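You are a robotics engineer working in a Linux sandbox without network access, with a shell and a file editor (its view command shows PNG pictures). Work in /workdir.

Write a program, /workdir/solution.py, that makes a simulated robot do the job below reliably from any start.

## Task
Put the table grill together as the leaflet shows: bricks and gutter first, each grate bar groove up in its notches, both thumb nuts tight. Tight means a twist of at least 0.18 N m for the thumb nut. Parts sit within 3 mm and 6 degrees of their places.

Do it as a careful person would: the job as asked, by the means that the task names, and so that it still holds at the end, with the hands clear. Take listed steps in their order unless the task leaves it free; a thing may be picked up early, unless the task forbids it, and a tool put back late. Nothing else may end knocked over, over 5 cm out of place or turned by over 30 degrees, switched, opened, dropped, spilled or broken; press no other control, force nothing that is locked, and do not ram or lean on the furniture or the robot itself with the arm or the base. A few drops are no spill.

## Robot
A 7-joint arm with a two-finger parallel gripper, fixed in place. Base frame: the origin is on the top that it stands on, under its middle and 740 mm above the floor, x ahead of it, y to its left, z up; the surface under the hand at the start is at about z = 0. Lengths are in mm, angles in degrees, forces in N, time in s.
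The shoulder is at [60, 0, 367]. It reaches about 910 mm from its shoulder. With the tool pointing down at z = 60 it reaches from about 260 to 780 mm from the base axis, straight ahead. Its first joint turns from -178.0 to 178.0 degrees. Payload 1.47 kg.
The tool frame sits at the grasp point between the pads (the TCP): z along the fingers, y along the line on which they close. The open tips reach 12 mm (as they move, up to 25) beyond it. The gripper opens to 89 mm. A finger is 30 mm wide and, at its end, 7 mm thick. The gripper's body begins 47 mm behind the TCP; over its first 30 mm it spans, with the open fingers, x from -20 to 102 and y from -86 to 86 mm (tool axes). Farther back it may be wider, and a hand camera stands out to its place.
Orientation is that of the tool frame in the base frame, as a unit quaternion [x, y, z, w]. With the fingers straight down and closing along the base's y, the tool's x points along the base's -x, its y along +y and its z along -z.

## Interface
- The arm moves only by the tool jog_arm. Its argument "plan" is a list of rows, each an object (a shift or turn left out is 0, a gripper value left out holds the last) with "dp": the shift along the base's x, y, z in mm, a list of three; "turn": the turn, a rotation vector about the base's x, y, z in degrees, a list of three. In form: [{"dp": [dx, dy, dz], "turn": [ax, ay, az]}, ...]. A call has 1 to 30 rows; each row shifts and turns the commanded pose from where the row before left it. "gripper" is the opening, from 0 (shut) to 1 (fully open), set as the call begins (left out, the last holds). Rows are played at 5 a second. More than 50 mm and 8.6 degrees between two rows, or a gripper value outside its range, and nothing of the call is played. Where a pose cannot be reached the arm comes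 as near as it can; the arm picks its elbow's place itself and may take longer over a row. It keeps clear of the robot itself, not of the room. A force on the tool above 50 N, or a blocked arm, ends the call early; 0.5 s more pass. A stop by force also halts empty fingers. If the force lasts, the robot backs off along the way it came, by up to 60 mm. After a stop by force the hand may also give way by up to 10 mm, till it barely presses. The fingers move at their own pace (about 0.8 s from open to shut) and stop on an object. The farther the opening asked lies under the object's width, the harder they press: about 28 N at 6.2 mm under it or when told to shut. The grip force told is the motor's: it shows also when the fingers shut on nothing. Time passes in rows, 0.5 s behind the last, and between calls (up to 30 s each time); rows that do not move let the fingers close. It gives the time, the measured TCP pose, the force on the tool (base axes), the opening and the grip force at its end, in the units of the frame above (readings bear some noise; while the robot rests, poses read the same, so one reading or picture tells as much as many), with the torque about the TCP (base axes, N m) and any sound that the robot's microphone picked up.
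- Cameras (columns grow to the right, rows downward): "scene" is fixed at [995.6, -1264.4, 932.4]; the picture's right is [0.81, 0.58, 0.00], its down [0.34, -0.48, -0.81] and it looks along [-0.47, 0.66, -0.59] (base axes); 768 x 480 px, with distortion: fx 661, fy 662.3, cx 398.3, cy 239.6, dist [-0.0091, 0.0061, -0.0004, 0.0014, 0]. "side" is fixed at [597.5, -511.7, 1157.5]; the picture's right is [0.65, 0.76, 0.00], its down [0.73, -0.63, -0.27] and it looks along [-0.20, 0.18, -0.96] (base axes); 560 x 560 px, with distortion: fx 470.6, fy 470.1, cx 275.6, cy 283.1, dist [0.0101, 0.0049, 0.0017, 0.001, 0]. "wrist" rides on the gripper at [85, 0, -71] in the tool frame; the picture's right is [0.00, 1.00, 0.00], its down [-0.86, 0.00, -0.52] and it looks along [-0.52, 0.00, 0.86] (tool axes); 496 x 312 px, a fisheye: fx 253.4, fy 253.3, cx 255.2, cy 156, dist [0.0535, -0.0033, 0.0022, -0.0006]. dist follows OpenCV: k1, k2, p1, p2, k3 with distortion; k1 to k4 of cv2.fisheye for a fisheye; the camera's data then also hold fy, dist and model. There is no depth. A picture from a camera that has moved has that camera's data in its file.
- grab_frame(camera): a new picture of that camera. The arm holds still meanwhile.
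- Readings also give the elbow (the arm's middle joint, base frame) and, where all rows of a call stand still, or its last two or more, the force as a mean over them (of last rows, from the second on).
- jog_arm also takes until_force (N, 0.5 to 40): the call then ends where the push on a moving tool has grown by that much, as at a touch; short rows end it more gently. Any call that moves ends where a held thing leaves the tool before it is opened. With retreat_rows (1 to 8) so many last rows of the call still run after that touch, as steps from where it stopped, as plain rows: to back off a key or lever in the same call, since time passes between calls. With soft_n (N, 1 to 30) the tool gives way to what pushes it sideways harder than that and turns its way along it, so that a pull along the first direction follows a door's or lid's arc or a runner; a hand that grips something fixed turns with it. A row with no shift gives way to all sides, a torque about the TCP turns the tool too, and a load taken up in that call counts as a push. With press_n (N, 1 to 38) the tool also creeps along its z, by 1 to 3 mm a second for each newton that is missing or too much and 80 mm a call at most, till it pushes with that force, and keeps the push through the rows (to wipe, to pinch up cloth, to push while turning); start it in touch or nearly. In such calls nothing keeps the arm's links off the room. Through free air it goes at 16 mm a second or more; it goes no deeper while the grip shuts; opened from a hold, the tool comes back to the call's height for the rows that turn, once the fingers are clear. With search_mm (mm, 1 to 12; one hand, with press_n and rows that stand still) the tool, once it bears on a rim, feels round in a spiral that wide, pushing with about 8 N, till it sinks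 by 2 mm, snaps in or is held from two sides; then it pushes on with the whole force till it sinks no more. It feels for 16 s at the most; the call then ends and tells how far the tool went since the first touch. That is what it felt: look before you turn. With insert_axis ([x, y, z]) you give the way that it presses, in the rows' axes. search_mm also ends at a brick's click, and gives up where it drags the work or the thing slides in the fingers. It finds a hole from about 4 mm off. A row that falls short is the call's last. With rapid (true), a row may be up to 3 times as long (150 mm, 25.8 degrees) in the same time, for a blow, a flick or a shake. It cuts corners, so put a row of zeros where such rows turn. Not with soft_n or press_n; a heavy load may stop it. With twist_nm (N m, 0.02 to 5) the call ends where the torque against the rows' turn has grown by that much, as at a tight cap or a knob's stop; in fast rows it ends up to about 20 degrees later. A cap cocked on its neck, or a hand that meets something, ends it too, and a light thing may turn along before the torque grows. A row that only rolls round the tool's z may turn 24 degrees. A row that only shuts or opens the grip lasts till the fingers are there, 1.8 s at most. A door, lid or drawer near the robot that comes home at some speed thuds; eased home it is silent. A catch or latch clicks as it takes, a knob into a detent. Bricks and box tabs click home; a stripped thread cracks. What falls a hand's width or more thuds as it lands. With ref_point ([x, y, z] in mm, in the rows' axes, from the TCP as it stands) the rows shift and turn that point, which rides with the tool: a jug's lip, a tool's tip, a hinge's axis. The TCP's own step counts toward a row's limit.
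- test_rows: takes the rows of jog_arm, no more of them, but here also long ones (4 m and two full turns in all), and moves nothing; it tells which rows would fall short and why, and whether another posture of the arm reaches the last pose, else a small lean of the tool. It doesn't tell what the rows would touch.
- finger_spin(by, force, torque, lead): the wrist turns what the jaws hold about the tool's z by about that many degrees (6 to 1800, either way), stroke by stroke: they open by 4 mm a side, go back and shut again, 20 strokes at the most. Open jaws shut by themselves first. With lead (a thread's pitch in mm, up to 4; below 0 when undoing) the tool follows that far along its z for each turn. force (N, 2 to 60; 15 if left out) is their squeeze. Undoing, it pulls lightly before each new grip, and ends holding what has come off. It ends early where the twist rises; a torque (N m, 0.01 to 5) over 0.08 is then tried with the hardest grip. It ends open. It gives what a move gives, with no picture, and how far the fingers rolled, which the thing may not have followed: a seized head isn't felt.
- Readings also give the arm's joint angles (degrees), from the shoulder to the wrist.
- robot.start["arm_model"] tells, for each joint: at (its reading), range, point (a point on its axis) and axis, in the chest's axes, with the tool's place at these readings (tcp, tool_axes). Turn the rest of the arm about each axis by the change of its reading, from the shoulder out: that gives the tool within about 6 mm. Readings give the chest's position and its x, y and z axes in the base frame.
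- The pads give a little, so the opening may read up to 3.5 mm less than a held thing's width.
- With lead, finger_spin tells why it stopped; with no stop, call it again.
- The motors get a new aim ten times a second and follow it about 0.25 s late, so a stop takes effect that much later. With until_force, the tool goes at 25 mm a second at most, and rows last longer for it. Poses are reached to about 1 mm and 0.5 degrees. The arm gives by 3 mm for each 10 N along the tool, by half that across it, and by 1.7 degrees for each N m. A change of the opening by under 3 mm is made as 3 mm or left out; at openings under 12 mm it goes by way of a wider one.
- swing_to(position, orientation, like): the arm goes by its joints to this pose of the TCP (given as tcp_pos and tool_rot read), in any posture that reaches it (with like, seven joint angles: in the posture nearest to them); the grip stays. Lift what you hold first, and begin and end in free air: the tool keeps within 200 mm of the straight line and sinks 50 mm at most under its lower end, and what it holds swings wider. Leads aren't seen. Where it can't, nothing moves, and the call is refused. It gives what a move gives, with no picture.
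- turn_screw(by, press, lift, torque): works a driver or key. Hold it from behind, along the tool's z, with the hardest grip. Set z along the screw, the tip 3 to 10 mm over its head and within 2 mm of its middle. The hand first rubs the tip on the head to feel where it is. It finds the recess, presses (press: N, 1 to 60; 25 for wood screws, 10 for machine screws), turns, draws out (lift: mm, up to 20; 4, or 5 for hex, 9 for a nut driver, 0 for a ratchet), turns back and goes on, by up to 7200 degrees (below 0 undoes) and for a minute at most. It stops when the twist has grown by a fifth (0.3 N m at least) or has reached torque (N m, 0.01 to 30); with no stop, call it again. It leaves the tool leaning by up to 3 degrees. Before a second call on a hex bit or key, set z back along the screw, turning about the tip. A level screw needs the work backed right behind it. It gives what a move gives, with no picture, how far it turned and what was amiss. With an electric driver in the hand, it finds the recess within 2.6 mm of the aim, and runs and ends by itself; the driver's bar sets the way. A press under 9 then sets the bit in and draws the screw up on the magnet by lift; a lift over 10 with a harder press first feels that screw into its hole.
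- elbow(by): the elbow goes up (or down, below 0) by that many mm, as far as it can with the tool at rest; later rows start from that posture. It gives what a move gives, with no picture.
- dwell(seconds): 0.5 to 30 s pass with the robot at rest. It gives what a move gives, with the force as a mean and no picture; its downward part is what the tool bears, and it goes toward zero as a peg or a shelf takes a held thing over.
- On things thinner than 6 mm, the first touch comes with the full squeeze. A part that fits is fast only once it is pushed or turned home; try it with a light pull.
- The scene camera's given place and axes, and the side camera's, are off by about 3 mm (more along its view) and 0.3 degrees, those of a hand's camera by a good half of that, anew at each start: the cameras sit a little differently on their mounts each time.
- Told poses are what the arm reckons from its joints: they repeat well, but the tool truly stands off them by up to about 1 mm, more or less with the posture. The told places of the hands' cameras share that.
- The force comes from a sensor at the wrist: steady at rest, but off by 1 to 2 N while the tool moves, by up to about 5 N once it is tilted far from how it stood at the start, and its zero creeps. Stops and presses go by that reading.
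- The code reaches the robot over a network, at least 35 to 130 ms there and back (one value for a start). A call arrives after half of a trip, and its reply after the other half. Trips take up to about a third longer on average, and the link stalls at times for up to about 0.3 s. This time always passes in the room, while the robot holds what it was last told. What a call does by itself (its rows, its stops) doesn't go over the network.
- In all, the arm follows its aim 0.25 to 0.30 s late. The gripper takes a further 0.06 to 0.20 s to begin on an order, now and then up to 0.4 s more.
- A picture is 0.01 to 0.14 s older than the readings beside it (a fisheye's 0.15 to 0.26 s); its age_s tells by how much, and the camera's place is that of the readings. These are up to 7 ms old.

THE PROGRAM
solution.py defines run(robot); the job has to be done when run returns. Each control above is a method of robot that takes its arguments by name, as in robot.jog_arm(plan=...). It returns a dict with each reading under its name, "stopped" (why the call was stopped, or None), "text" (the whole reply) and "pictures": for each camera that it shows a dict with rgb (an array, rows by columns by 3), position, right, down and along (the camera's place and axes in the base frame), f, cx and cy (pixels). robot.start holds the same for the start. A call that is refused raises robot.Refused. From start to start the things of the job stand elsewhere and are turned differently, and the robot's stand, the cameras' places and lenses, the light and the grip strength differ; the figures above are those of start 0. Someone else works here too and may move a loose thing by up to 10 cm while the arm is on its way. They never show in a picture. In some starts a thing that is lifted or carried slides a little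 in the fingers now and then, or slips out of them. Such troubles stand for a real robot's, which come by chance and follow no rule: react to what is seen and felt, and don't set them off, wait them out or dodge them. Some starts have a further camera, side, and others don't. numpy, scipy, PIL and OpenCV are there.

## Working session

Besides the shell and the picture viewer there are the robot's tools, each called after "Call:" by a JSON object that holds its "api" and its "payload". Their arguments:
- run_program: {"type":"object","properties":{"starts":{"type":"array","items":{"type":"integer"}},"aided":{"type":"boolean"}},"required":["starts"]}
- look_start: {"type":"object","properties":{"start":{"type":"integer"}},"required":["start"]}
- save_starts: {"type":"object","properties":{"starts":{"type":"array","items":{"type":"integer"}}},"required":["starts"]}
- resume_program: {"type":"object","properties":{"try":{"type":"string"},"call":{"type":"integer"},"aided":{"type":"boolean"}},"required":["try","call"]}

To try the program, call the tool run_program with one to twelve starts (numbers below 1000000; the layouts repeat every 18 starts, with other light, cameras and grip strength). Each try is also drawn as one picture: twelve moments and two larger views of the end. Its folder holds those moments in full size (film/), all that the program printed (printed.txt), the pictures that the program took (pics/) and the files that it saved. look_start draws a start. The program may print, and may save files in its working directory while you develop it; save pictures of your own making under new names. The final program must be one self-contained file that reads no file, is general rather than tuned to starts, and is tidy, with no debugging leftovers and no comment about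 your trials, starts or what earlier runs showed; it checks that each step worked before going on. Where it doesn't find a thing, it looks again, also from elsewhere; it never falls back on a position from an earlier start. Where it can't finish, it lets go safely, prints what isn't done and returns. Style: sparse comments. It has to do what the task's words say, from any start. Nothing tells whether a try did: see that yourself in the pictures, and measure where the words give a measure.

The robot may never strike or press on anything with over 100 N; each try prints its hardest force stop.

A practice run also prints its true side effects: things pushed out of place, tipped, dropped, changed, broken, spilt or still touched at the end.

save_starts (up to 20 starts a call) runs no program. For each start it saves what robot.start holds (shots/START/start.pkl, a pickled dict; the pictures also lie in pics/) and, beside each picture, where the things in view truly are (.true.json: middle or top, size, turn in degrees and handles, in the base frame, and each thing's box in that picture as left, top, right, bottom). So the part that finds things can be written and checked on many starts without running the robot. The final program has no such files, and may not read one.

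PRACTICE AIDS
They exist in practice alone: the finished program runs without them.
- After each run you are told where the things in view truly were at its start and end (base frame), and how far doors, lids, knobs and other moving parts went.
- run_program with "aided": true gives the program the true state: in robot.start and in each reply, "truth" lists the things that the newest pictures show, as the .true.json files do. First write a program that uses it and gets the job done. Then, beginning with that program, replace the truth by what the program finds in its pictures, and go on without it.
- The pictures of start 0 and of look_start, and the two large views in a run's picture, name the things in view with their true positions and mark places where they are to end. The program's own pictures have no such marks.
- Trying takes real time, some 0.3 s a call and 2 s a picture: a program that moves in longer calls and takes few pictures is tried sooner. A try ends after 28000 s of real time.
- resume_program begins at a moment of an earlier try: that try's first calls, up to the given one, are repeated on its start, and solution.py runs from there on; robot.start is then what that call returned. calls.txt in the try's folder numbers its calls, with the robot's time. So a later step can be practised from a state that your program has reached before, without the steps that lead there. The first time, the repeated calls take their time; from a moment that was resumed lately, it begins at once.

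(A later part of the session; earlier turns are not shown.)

View /workdir/v/a.png

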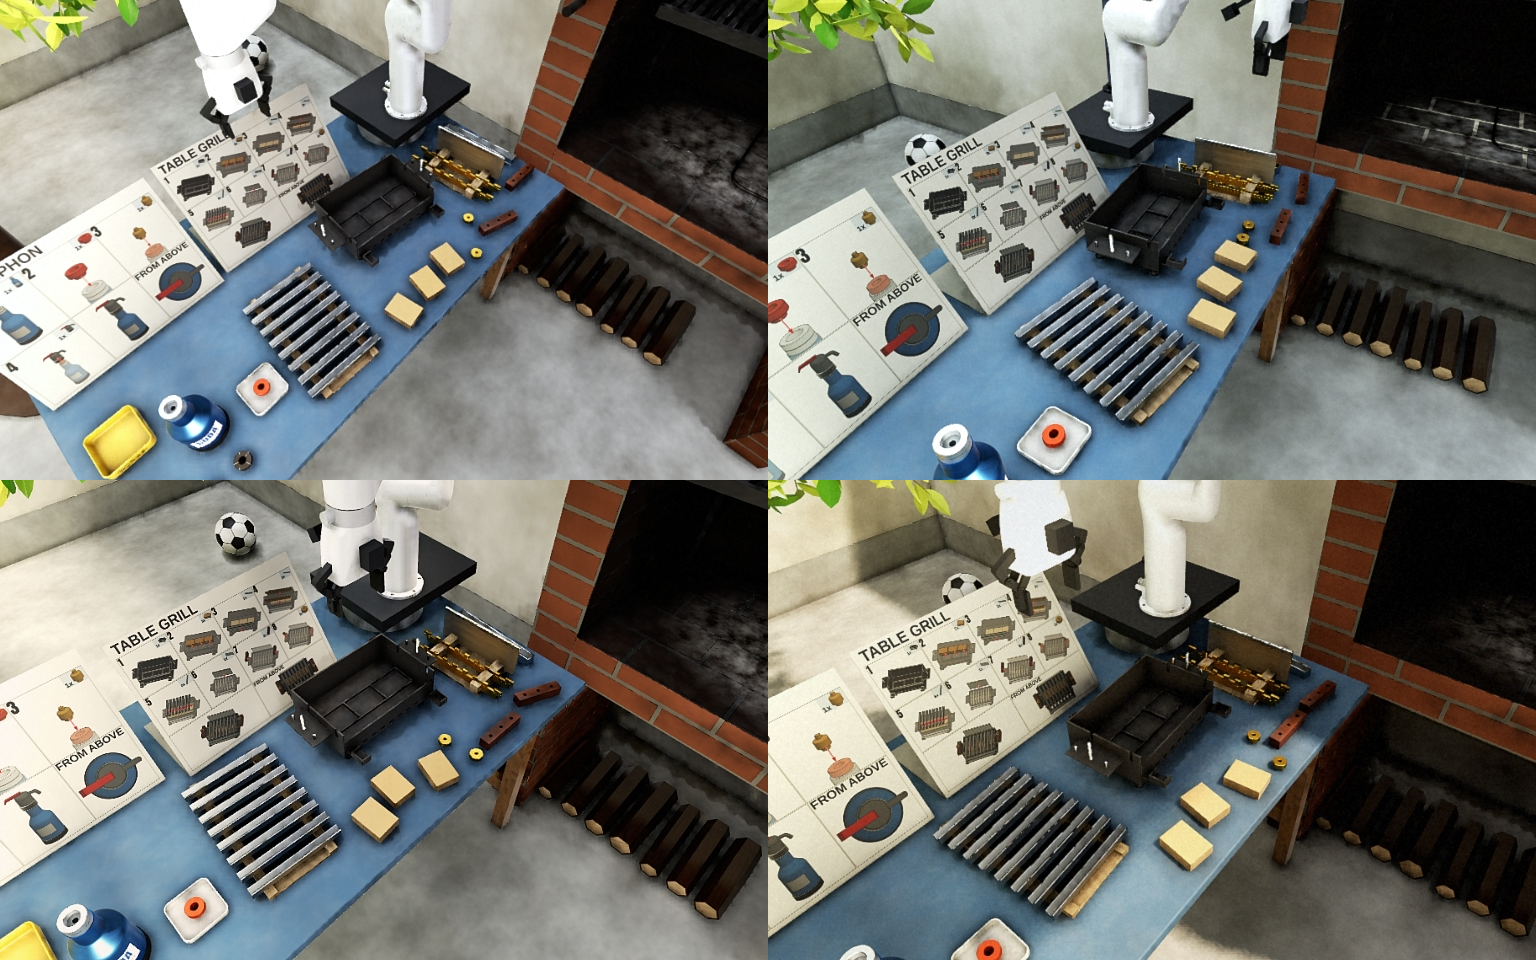

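View /workdir/v/b.png

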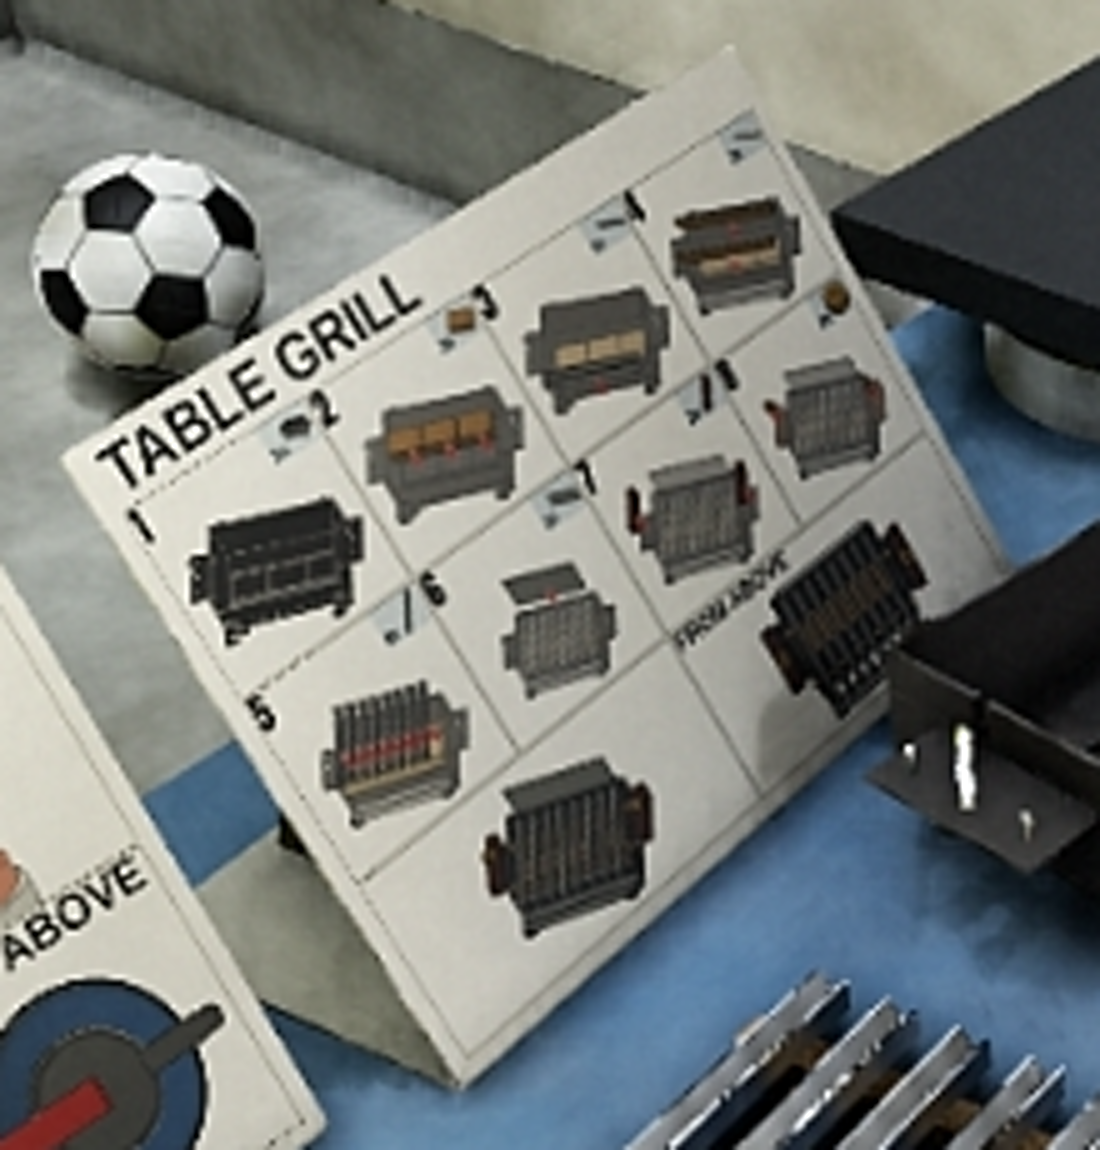

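```bash
cd /workdir; cat > geo.py <<'E'
import json, numpy as np, cv2
class Cam:
    def __init__(s,p,rgb=None):
        s.pos=np.array(p['position'],float)
        R=np.array([p['right'],p['down'],p['along']],float)
        u,_,vt=np.linalg.svd(R); s.R=u@vt
        s.fx=p['f']; s.fy=p.get('fy',p['f']); s.cx=p['cx']; s.cy=p['cy']
        s.dist=np.array(p.get('dist',[0]*5),float); s.fish=p.get('model')=='fisheye'
        s.rgb=p.get('rgb',rgb)
        s.K=np.array([[s.fx,0,s.cx],[0,s.fy,s.cy],[0,0,1.]])
    def proj(s,P):
        P=np.asarray(P,float); c=(P-s.pos)@s.R.T
        x,y,z=c[...,0],c[...,1],c[...,2]
        if s.fish:
            r=np.hypot(x,y)+1e-9; t=np.arctan2(r,z); k=s.dist; t2=t*t
            d=t*(1+t2*(k[0]+t2*(k[1]+t2*(k[2]+t2*k[3]))))/r
            a,b=x*d,y*d
        else:
            x=x/z;y=y/z;k1,k2,p1,p2,k3=s.dist;r2=x*x+y*y
            g=1+r2*(k1+r2*(k2+r2*k3))
            a=x*g+2*p1*x*y+p2*(r2+2*x*x); b=y*g+p1*(r2+2*y*y)+2*p2*x*y
        return np.stack([s.fx*a+s.cx,s.fy*b+s.cy],-1)
    def ray(s,uv):
        uv=np.asarray(uv,float); sh=uv.shape[:-1]; q=uv.reshape(-1,1,2)
        n=(cv2.fisheye.undistortPoints(q,s.K,s.dist[:4]) if s.fish else cv2.undistortPoints(q,s.K,s.dist)).reshape(-1,2)
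        d=np.c_[n,np.ones(len(n))]@s.R
        d/=np.linalg.norm(d,axis=1,keepdims=True)
        return d.reshape(*sh,3)
    def onz(s,uv,z):
        d=s.ray(uv); return s.pos+d*((z-s.pos[2])/d[...,2])[...,None]
def load(path):
    path=path.replace('.png','')
    return Cam(json.load(open(path+'.json')),cv2.imread(path+'.png')[:,:,::-1].copy())
def tri(obs):
    A=np.zeros((3,3));b=np.zeros(3)
    for c,uv in obs:
        d=c.ray(uv);M=np.eye(3)-np.outer(d,d);A+=M;b+=M@c.pos
    P=np.linalg.solve(A,b)
    return P,[np.round(c.proj(P)-uv,1) for c,uv in obs]
def plane(cam,o,ex,ey,xr,yr,res):
    xs=np.arange(xr[0],xr[1],res);ys=np.arange(yr[0],yr[1],res)
    P=np.array(o,float)+xs[None,:,None]*np.array(ex,float)+ys[:,None,None]*np.array(ey,float)
    uv=cam.proj(P).astype(np.float32)
    return cv2.remap(cam.rgb,uv[...,0],uv[...,1],cv2.INTER_CUBIC)
E
python3 -c "
from geo import *
np.set_printoptions(precision=1,suppress=True)
c=load('shots/0/pics/000_scene');s=load('shots/0/pics/000_side')
print(c.onz([232,317],0))
print(tri([(c,[152,191]),(s,[13,225])]),tri([(c,[286,109]),(s,[163,103])]))
print(c.onz([[483,251],[495,268],[520,248],[543,211]],12))
print(c.onz([[583,208],[350,478]],0))
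"
```

```text
[ 128.6 -641.5    0. ]
(array([ -22.1, -665.6,  268.7]), [array([-4.8, -2.4]), array([5.2, 1.8])]) (array([ -46.3, -266.5,  279.8]), [array([-3.7, -1.6]), array([4., 2.])])
[[ 446.  -156.4   12. ]
 [ 499.1 -195.9   12. ]
 [ 510.4  -96.4   12. ]
 [ 486.1   77.1   12. ]]
[[ 557.   166.9    0. ]
 [ 565.  -794.6    0. ]]
```

```bash
cd /workdir; cat > base.py <<'E'
import numpy as np, cv2, pickle
from scipy.spatial.transform import Rotation as Rot
np.set_printoptions(precision=2,suppress=True,linewidth=200)
def down(psi,pitch=0,roll=0):
    return Rot.from_euler('z',psi,degrees=True)*Rot.from_euler('x',180,degrees=True)*Rot.from_euler('yx',[pitch,roll],degrees=True)
CAMP=np.array([85,0,-71.]); CAMA=np.array([-0.5185,0,0.8551])
class Arm:
    def __init__(s,robot):
        s.r=robot; s.take(robot.start); s.n=0
    def take(s,o):
        s.o=o; s.p=np.array(o['tcp_pos'],float); s.R=Rot.from_quat(o['tool_rot']); return o
    def psi(s):
        x=s.R.apply([1,0,0]); j=s.o['joint angles']; g=j[0]+j[2]-j[6]
        a=np.degrees(np.arctan2(x[1],x[0])); return a+360*round((g-a)/360)
    def jog(s,plan,**k):
        o=s.take(s.r.jog_arm(plan=plan,**k))
        if o['stopped']: print('STOP',o['stopped'])
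        return o
    def rows(s,p0,R0,p,R,step=45,turn=8):
        d=np.asarray(p,float)-p0; w=(R*R0.inv()).as_rotvec(degrees=True)
        n=int(max(1,np.ceil(np.linalg.norm(d)/step),np.ceil(np.linalg.norm(w)/turn)))
        return [{'dp':(d/n).tolist(),'turn':(w/n).tolist()}]*n
    def go(s,p,R=None,step=45,**k):
        R=s.R if R is None else R
        pl=s.rows(s.p,s.R,p,R,step)
        for i in range(0,len(pl),30): o=s.jog(pl[i:i+30],**k)
        print('go',np.array(p),'->',s.p,'rot err',(R*s.R.inv()).as_rotvec(degrees=True),'F',o['ft_force'],'j',o['joint angles'],'t',o['t'])
        return o
    def yaw(s,psi,p=None):
        a=s.psi(); p=s.p if p is None else np.array(p,float); p0=s.p.copy()
        n=int(np.ceil(abs(psi-a)/120)) or 1
        for i in range(1,n+1): s.go(p0+(p-p0)*i/n,down(a+(psi-a)*i/n))
    def snap(s,name,cam='wrist'):
        o=s.r.grab_frame(camera=cam); pic=o['pictures'][cam]
        pickle.dump({'pic':pic,'tcp':s.p,'q':s.R.as_quat(),'truth':o.get('truth')},open(f'snap_{name}.pkl','wb'))
        return pic
    def view(s,name,target,dist,psi,pitch=0,roll=0):
        R=down(psi,pitch,roll); p=np.array(target,float)-R.apply(CAMA)*dist-R.apply(CAMP)
        s.go(p,R); return s.snap(name)
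E
cat base.py > solution.py; cat >> solution.py <<'E'
def run(robot):
    a=Arm(robot)
    print(robot.start.keys()); print(robot.start.get('truth'))
    a.yaw(0,[350,-350,380])
    print(a.o['text'],list(a.o['pictures']))
    print(down(0,-29).apply([0,0,1]))
    a.view('leaf',[40,-455,145],300,4,-29)
    for i,(y,h) in enumerate([(-570,0.72),(-450,0.72),(-340,0.72),(-340,0.45),(-450,0.45),(-570,0.45),(-540,0.25),(-350,0.25)]):
        x0=128-(y+641)*0.07
        T=np.array([x0-150*h,y,275*h])
        a.view(f'leaf{i}',T,165 if h>0.3 else 220,4,-25 if h>0.3 else -10)
    a.go([300,-400,300],down(0))
    a.view('box0',[273,-298,60],330,-5,28)
    a.view('box1',[273,-298,60],260,-5,0)
    a.view('box2',[273,-298,60],300,-95,0)
    a.view('box3',[262,-450,80],190,-95,0)
    a.view('box4',[285,-150,80],200,-95,28)
    a.go([350,-300,300],down(0))
    a.view('box5',[370,-300,20],200,-5,0)
    a.go([400,-100,300],down(0))
    a.view('rack0',[315,-10,30],300,-5,20)
    a.view('rack1',[315,-40,30],230,-90,0)
    a.view('nuts',[480,-120,10],230,0,20)
    a.go([400,-300,300],down(0))
    a.view('bars',[360,-620,20],280,0,20)
E
```

```text
(no output)
```

Call:
{"api": "run_program", "payload": {"starts": [0], "aided": true}}

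```text
start 0: the program ran to its end; ended at 54 s after 44 calls; force stops 0; side effects: none; picture: runs/002_start0/film.png
truly, at the start (base frame, mm): grill firebox middle [273.0, -298.0, 58.0], turned 85.0 degrees; firebrick middle [457.0, -461.0, 11.0], turned -177.0 degrees; firebrick middle [488.0, -374.0, 11.0], turned 174.0 degrees; firebrick middle [483.0, -288.0, 11.0], turned -179.0 degrees; fat gutter middle [235.0, 107.0, 11.0], turned -177.0 degrees; notched rail middle [314.0, -58.0, 20.0], turned 176.0 degrees; notched rail middle [317.0, -13.0, 20.0], turned 176.0 degrees; wind shield middle [320.0, 32.0, 50.0], turned 176.0 degrees; grate bar middle [483.0, -606.0, 18.0], turned -175.0 degrees; grate bar middle [447.0, -610.0, 18.0], turned -175.0 degrees; grate bar middle [412.0, -613.0, 18.0], turned -175.0 degrees; grate bar middle [376.0, -616.0, 18.0], turned -175.0 degrees; grate bar middle [340.0, -620.0, 18.0], turned -175.0 degrees; grate bar middle [304.0, -623.0, 18.0], turned -175.0 degrees; grate bar middle [268.0, -626.0, 18.0], turned -175.0 degrees; grate bar middle [232.0, -630.0, 18.0], turned -175.0 degrees
truly, at the end (base frame, mm): grill firebox middle [273.0, -298.0, 58.0], turned 85.0 degrees; firebrick middle [457.0, -461.0, 11.0], turned -177.0 degrees; firebrick middle [488.0, -374.0, 11.0], turned 174.0 degrees; firebrick middle [483.0, -288.0, 11.0], turned -179.0 degrees; fat gutter middle [235.0, 107.0, 11.0], turned -177.0 degrees; notched rail middle [314.0, -58.0, 20.0], turned 176.0 degrees; notched rail middle [317.0, -13.0, 20.0], turned 176.0 degrees; wind shield middle [320.0, 32.0, 50.0], turned 176.0 degrees; grate bar middle [483.0, -606.0, 18.0], turned -175.0 degrees; grate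 bar middle [447.0, -610.0, 18.0], turned -175.0 degrees; grate bar middle [412.0, -613.0, 18.0], turned -175.0 degrees; grate bar middle [376.0, -616.0, 18.0], turned -175.0 degrees; grate bar middle [340.0, -620.0, 18.0], turned -175.0 degrees; grate bar middle [304.0, -623.0, 18.0], turned -175.0 degrees; grate bar middle [268.0, -626.0, 18.0], turned -175.0 degrees; grate bar middle [232.0, -630.0, 18.0], turned -175.0 degrees
 52.1, -73.9] t 17.7
go [ 132.28 -536.58  179.04] -> [ 132.6 -535.6  178.9] rot err [ 0.21  0.25 -0.05] F [-0.4, 0.1, 0.0] j [-62.8, 25.9, -17.8, 110.1, -2.9, 46.1, -81.0] t 18.9
go [ 118.98 -346.58  179.04] -> [ 119.1 -346.2  178.1] rot err [-0.   -0.1  -0.02] F [-0.2, -0.2, -0.5] j [-55.4, -5.7, -21.0, 150.5, -19.6, 38.2, -64.5] t 20.6
go [ 300 -400  300] -> [ 300.5 -399.6  300.7] rot err [-0.11  0.11 -0.  ] F [-0.1, -0.3, -0.2] j [-45.0, 1.0, -14.1, 120.2, 0.4, 58.8, -59.4] t 22.2
go [ 249.97 -295.99  286.89] -> [ 249.9 -297.1  286.7] rot err [ 0.04 -0.43 -0.02] F [-0.2, -0.6, -0.2] j [-48.5, -30.8, -20.3, 157.0, 21.7, 40.9, -77.6] t 24.4
go [ 322.62 -302.34  211.33] -> [ 322.6 -303.2  210.6] rot err [0.12 0.22 0.04] F [-0.3, 0.2, 0.0] j [-47.7, -2.6, -1.5, 141.1, 0.1, 41.3, -44.2] t 26.0
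go [ 266.85 -368.28  245.53] -> [ 267.5 -368.4  245.7] rot err [0.25 0.07 0.27] F [-0.2, 0.2, -0.2] j [-54.1, -2.8, -6.5, 134.5, -0.5, 48.0, 35.0] t 29.0
go [ 260.82 -463.46  171.47] -> [ 260.9 -461.7  172.1] rot err [ 0.    0.   -0.38] F [-0.2, 0.2, -0.1] j [-61.1, 19.1, -5.5, 120.1, 2.7, 41.0, 26.2] t 31.1
go [ 287.65 -119.67  177.09] -> [ 287.6 -120.6  176.5] rot err [-0.13  0.26  0.03] F [-0.4, 0.3, -0.2] j [-32.9, -29.8, 25.5, 174.2, -28.4, 33.6, 108.9] t 34.1
go [ 350 -300  300] -> [ 349.8 -300.1  300.4] rot err [-0.    0.11  0.23] F [-0.3, 0.0, -0.1] j [-8.1, -10.3, -36.4, 130.4, -7.1, 58.0, -40.1] t 38.1
go [ 388.63 -301.63  120.02] -> [ 388.1 -301.2  119.8] rot err [ 0.1  -0.23 -0.64] F [-0.1, 0.1, 0.3] j [-11.2, 20.4, -29.9, 133.4, 19.7, 30.3, -52.3] t 39.7
go [ 400 -100  300] -> [ 399.5 -100.2  299.9] rot err [-0.    0.11  0.46] F [0.0, 0.4, -0.2] j [6.0, -22.3, -20.9, 142.1, -9.0, 59.0, -8.4] t 41.8
go [317.83 -10.25 228.47] -> [318.8  -9.8 227.5] rot err [-0.05  0.3  -0.  ] F [-0.5, -0.4, -0.1] j [19.6, -63.5, -35.0, 180.7, -47.2, 45.0, 32.1] t 43.6
go [315.   -74.25 155.67] -> [316.2 -75.4 156.5] rot err [-0.4  -0.24  0.08] F [-0.3, -0.1, -0.1] j [14.4, -22.7, -37.3, 168.2, -24.8, 33.1, 90.5] t 46.5
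go [ 469.21 -120.    139.81] -> [ 469.7 -119.2  139. ] rot err [-0.03  0.04 -0.47] F [-0.4, -0.2, -0.3] j [18.0, 10.7, -27.2, 147.1, 66.4, 8.6, -73.3] t 49.5
go [ 400 -300  300] -> [ 398.3 -300.   299.6] rot err [-0.23  0.23  0.23] F [-0.5, 0.1, 0.0] j [11.5, -2.7, -52.6, 123.5, -2.2, 58.1, -39.7] t 51.4
go [ 358.94 -620.    198.85] -> [ 360.8 -620.4  199.4] rot err [-0.05 -0.08 -0.36] F [-0.2, -0.1, 0.4] j [-46.7, 52.7, -37.2, 71.1, 53.5, 66.4, -94.5] t 53.6
```

```bash
cd /workdir; ls; ls runs/002_start0 runs/002_start0/*/ | head -120; head -c 3500 runs/002_start0/printed.txt | cut -c1-400; cat runs/002_start0/calls.txt | head -20
```

```text
base.py
geo.py
pics
runs
shots
solution.py
start0
up.py
v
runs/002_start0:
calls.txt
film
film.png
pics
printed.txt
snap_bars.pkl
snap_box0.pkl
snap_box1.pkl
snap_box2.pkl
snap_box3.pkl
snap_box4.pkl
snap_box5.pkl
snap_leaf.pkl
snap_leaf0.pkl
snap_leaf1.pkl
snap_leaf2.pkl
snap_leaf3.pkl
snap_leaf4.pkl
snap_leaf5.pkl
snap_leaf6.pkl
snap_leaf7.pkl
snap_nuts.pkl
snap_rack0.pkl
snap_rack1.pkl
solution.py

runs/002_start0/film/:
00_0s.png
01_6s.png
02_12s.png
03_12s.png
04_18s.png
05_24s.png
06_31s.png
07_38s.png
08_44s.png
09_44s.png
10_50s.png
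11_54s.png

runs/002_start0/pics/:
000_scene.json
000_scene.png
000_side.json
000_side.png
000_wrist.json
000_wrist.png
005_wrist.json
005_wrist.png
007_wrist.json
007_wrist.png
010_wrist.json
010_wrist.png
012_wrist.json
012_wrist.png
014_wrist.json
014_wrist.png
016_wrist.json
016_wrist.png
019_wrist.json
019_wrist.png
021_wrist.json
021_wrist.png
023_wrist.json
023_wrist.png
027_wrist.json
027_wrist.png
029_wrist.json
029_wrist.png
031_wrist.json
031_wrist.png
034_wrist.json
034_wrist.png
036_wrist.json
036_wrist.png
040_wrist.json
040_wrist.png
044_wrist.json
044_wrist.png
046_wrist.json
046_wrist.png
049_wrist.json
049_wrist.png
052_wrist.json
052_wrist.png
dict_keys(['stopped', 'text', 't', 'tcp_pos', 'tool_rot', 'ft_force', 'wrist_torque', 'gripper_width', 'gripper_force', 'joint angles', 'elbow', 'chest position', 'chest axes', 'truth', 'pictures', 'arm_model'])
[{'name': 'grill firebox', 'centre': [273.0, -298.0, 58.0], 'size': [356.0, 226.0, 116.0], 'yaw': 85.0, 'tilt': 0, 'foot_top_z': [0.0, 116.0]}, {'name': 'firebrick', 'centre': [457.0, -461.0, 11.0], 'size': [74.0, 54.0, 22.0], 'yaw': -177.0, 'tilt': 0, 'foot_top_z': [0.0, 22.0]}, {'name': 'firebrick', 'centre': [488.0, -374.0, 11.0], 'size': [74.0, 54.0, 22.0], 'yaw': 174.0, 'tilt': 0, 'foot_top_z
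go [ 364.  -308.6  377.8] -> [ 363.8 -309.4  378.4] rot err [-0.08 -0.08 -0.16] F [-0.5, 0.2, -0.2] j [-35.6, -8.5, -9.2, 117.5, -1.4, 71.0, 45.6] t 3.0
go [ 350. -350.  380.] -> [ 348.9 -349.9  379.1] rot err [-0.   -0.11  0.11] F [-0.2, 0.1, -0.1] j [-32.4, -4.8, -17.3, 113.4, -1.5, 71.3, -49.1] t 6.1
t: 6.1
tcp_pos: [348.9, -349.9, 379.1]
tool_rot: [1.0, -0.001, -0.001, 0.0]
ft_force: [-0.2, 0.1, -0.1]
wrist_torque: [0.0, -0.02, 0.0]
gripper_width: 88.8
gripper_force: 0.1
joint angles: [-32.4, -4.8, -17.3, 113.4, -1.5, 71.3, -49.1]
elbow: [73.0, -27.0, 663.0]
joints allow a turn about the tool's z of: [220.0, -120.0]
chest position: [-0.1, 0.2, 367.1]
chest axes: [[1.0, 0.0, 0.0], [0.0, 1.0, 0.0], [0.0, 0.0, 1.0]] []
[-0.48 -0.   -0.87]
go [ 191.28 -444.42  273.06] -> [ 192.4 -444.5  273.5] rot err [-0.1   0.26 -0.  ] F [-0.1, 0.2, 0.0] j [-38.6, 11.7, -24.4, 114.6, -23.1, 68.4, -55.8] t 8.5
go [  45.08 -567.9   261.29] -> [  44.6 -568.6  261. ] rot err [-0.15  0.15  0.16] F [0.1, 0.1, 0.1] j [-57.8, 26.1, -29.5, 100.2, -14.6, 58.2, -80.8] t 10.1
go [  36.68 -4
1 3.0 s jog_arm
2 6.1 s jog_arm
3 8.5 s jog_arm
4 8.5 s grab_frame
5 10.1 s jog_arm
6 10.2 s grab_frame
7 12.2 s jog_arm
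8 12.2 s grab_frame
9 13.4 s jog_arm
10 13.4 s grab_frame
11 14.4 s jog_arm
12 14.5 s grab_frame
13 16.5 s jog_arm
14 16.5 s grab_frame
15 17.7 s jog_arm
16 17.8 s grab_frame
17 18.9 s jog_arm
18 19.0 s grab_frame
19 20.6 s jog_arm
20 20.6 s grab_frame
```

```bash
cd /workdir; cat > mont.py <<'E'
import sys,cv2,pickle,numpy as np
# mont.py run out scale cols names...
run,out,s,cols=sys.argv[1],sys.argv[2],float(sys.argv[3]),int(sys.argv[4])
ims=[]
for n in sys.argv[5:]:
    rot=n.endswith('^'); n=n.rstrip('^')
    im=pickle.load(open(f'{run}/snap_{n}.pkl','rb'))['pic']['rgb'][:,:,::-1]
    if rot: im=im[::-1,::-1]
    im=cv2.resize(np.ascontiguousarray(im),None,fx=s,fy=s,interpolation=cv2.INTER_CUBIC)
    cv2.putText(im,n,(4,16),0,0.6,(0,255,255),2); ims.append(im)
while len(ims)%cols: ims.append(0*ims[0])
cv2.imwrite(out,np.vstack([np.hstack(ims[i:i+cols]) for i in range(0,len(ims),cols)]))
E
python3 mont.py runs/002_start0 v/a.png 1.8 2 leaf^ leaf0^ leaf1^ leaf2^;  python3 mont.py runs/002_start0 v/b.png 1.8 2 leaf3^ leaf4^ leaf5^ leaf7^
```

```text
(no output)
```

View /workdir/v/a.png

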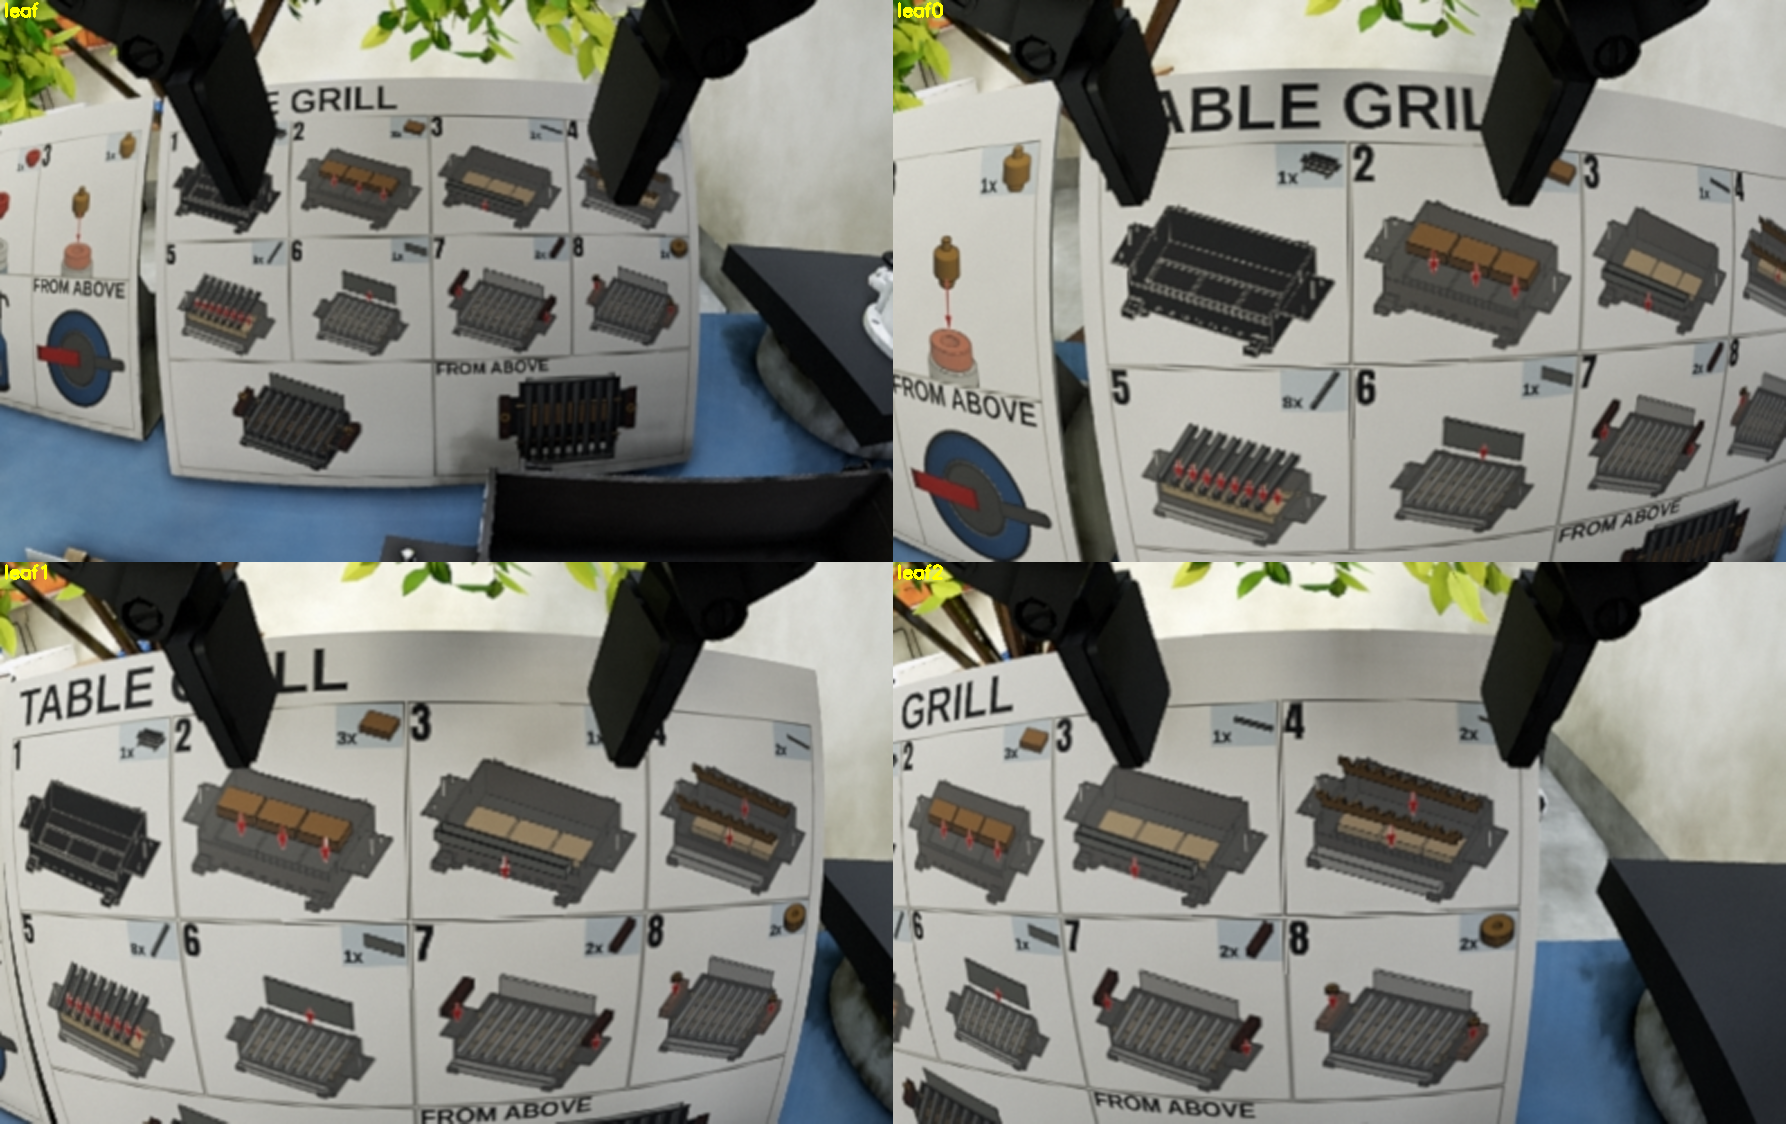

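View /workdir/v/b.png

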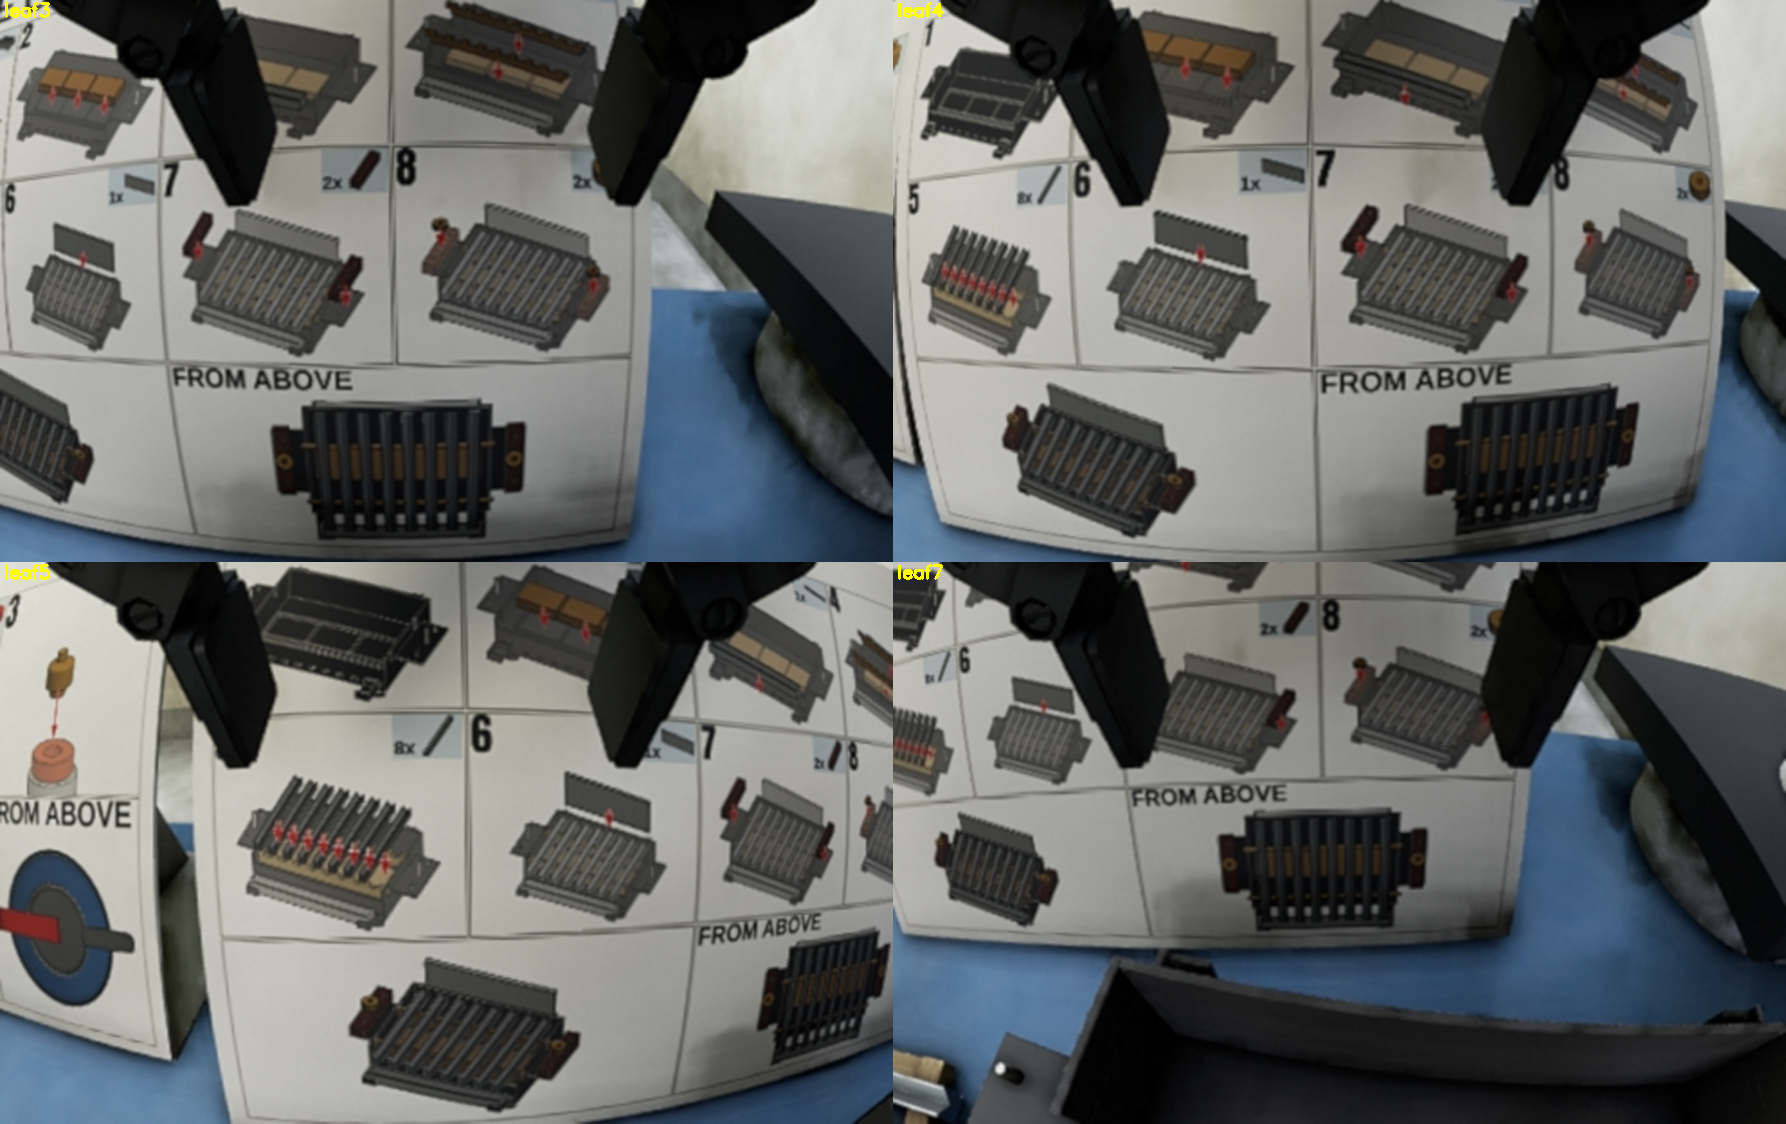

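```bash
cd /workdir; sed -i "s/    if rot: im=im\[::-1,::-1\]/    if rot: im=im[::-1,::-1]\n    if 'G' in __import__('os').environ: im=(255*(im\/255.)**float(__import__('os').environ['G'])).astype('uint8')/" mont.py; G=0.55 python3 mont.py runs/002_start0 v/a.png 1.8 2 box0^ box1^ box2^ box3^;  G=0.6 python3 mont.py runs/002_start0 v/b.png 1.8 2 box4^ box5^ rack0^ rack1^ nuts^ bars^
```

```text
(no output)
```

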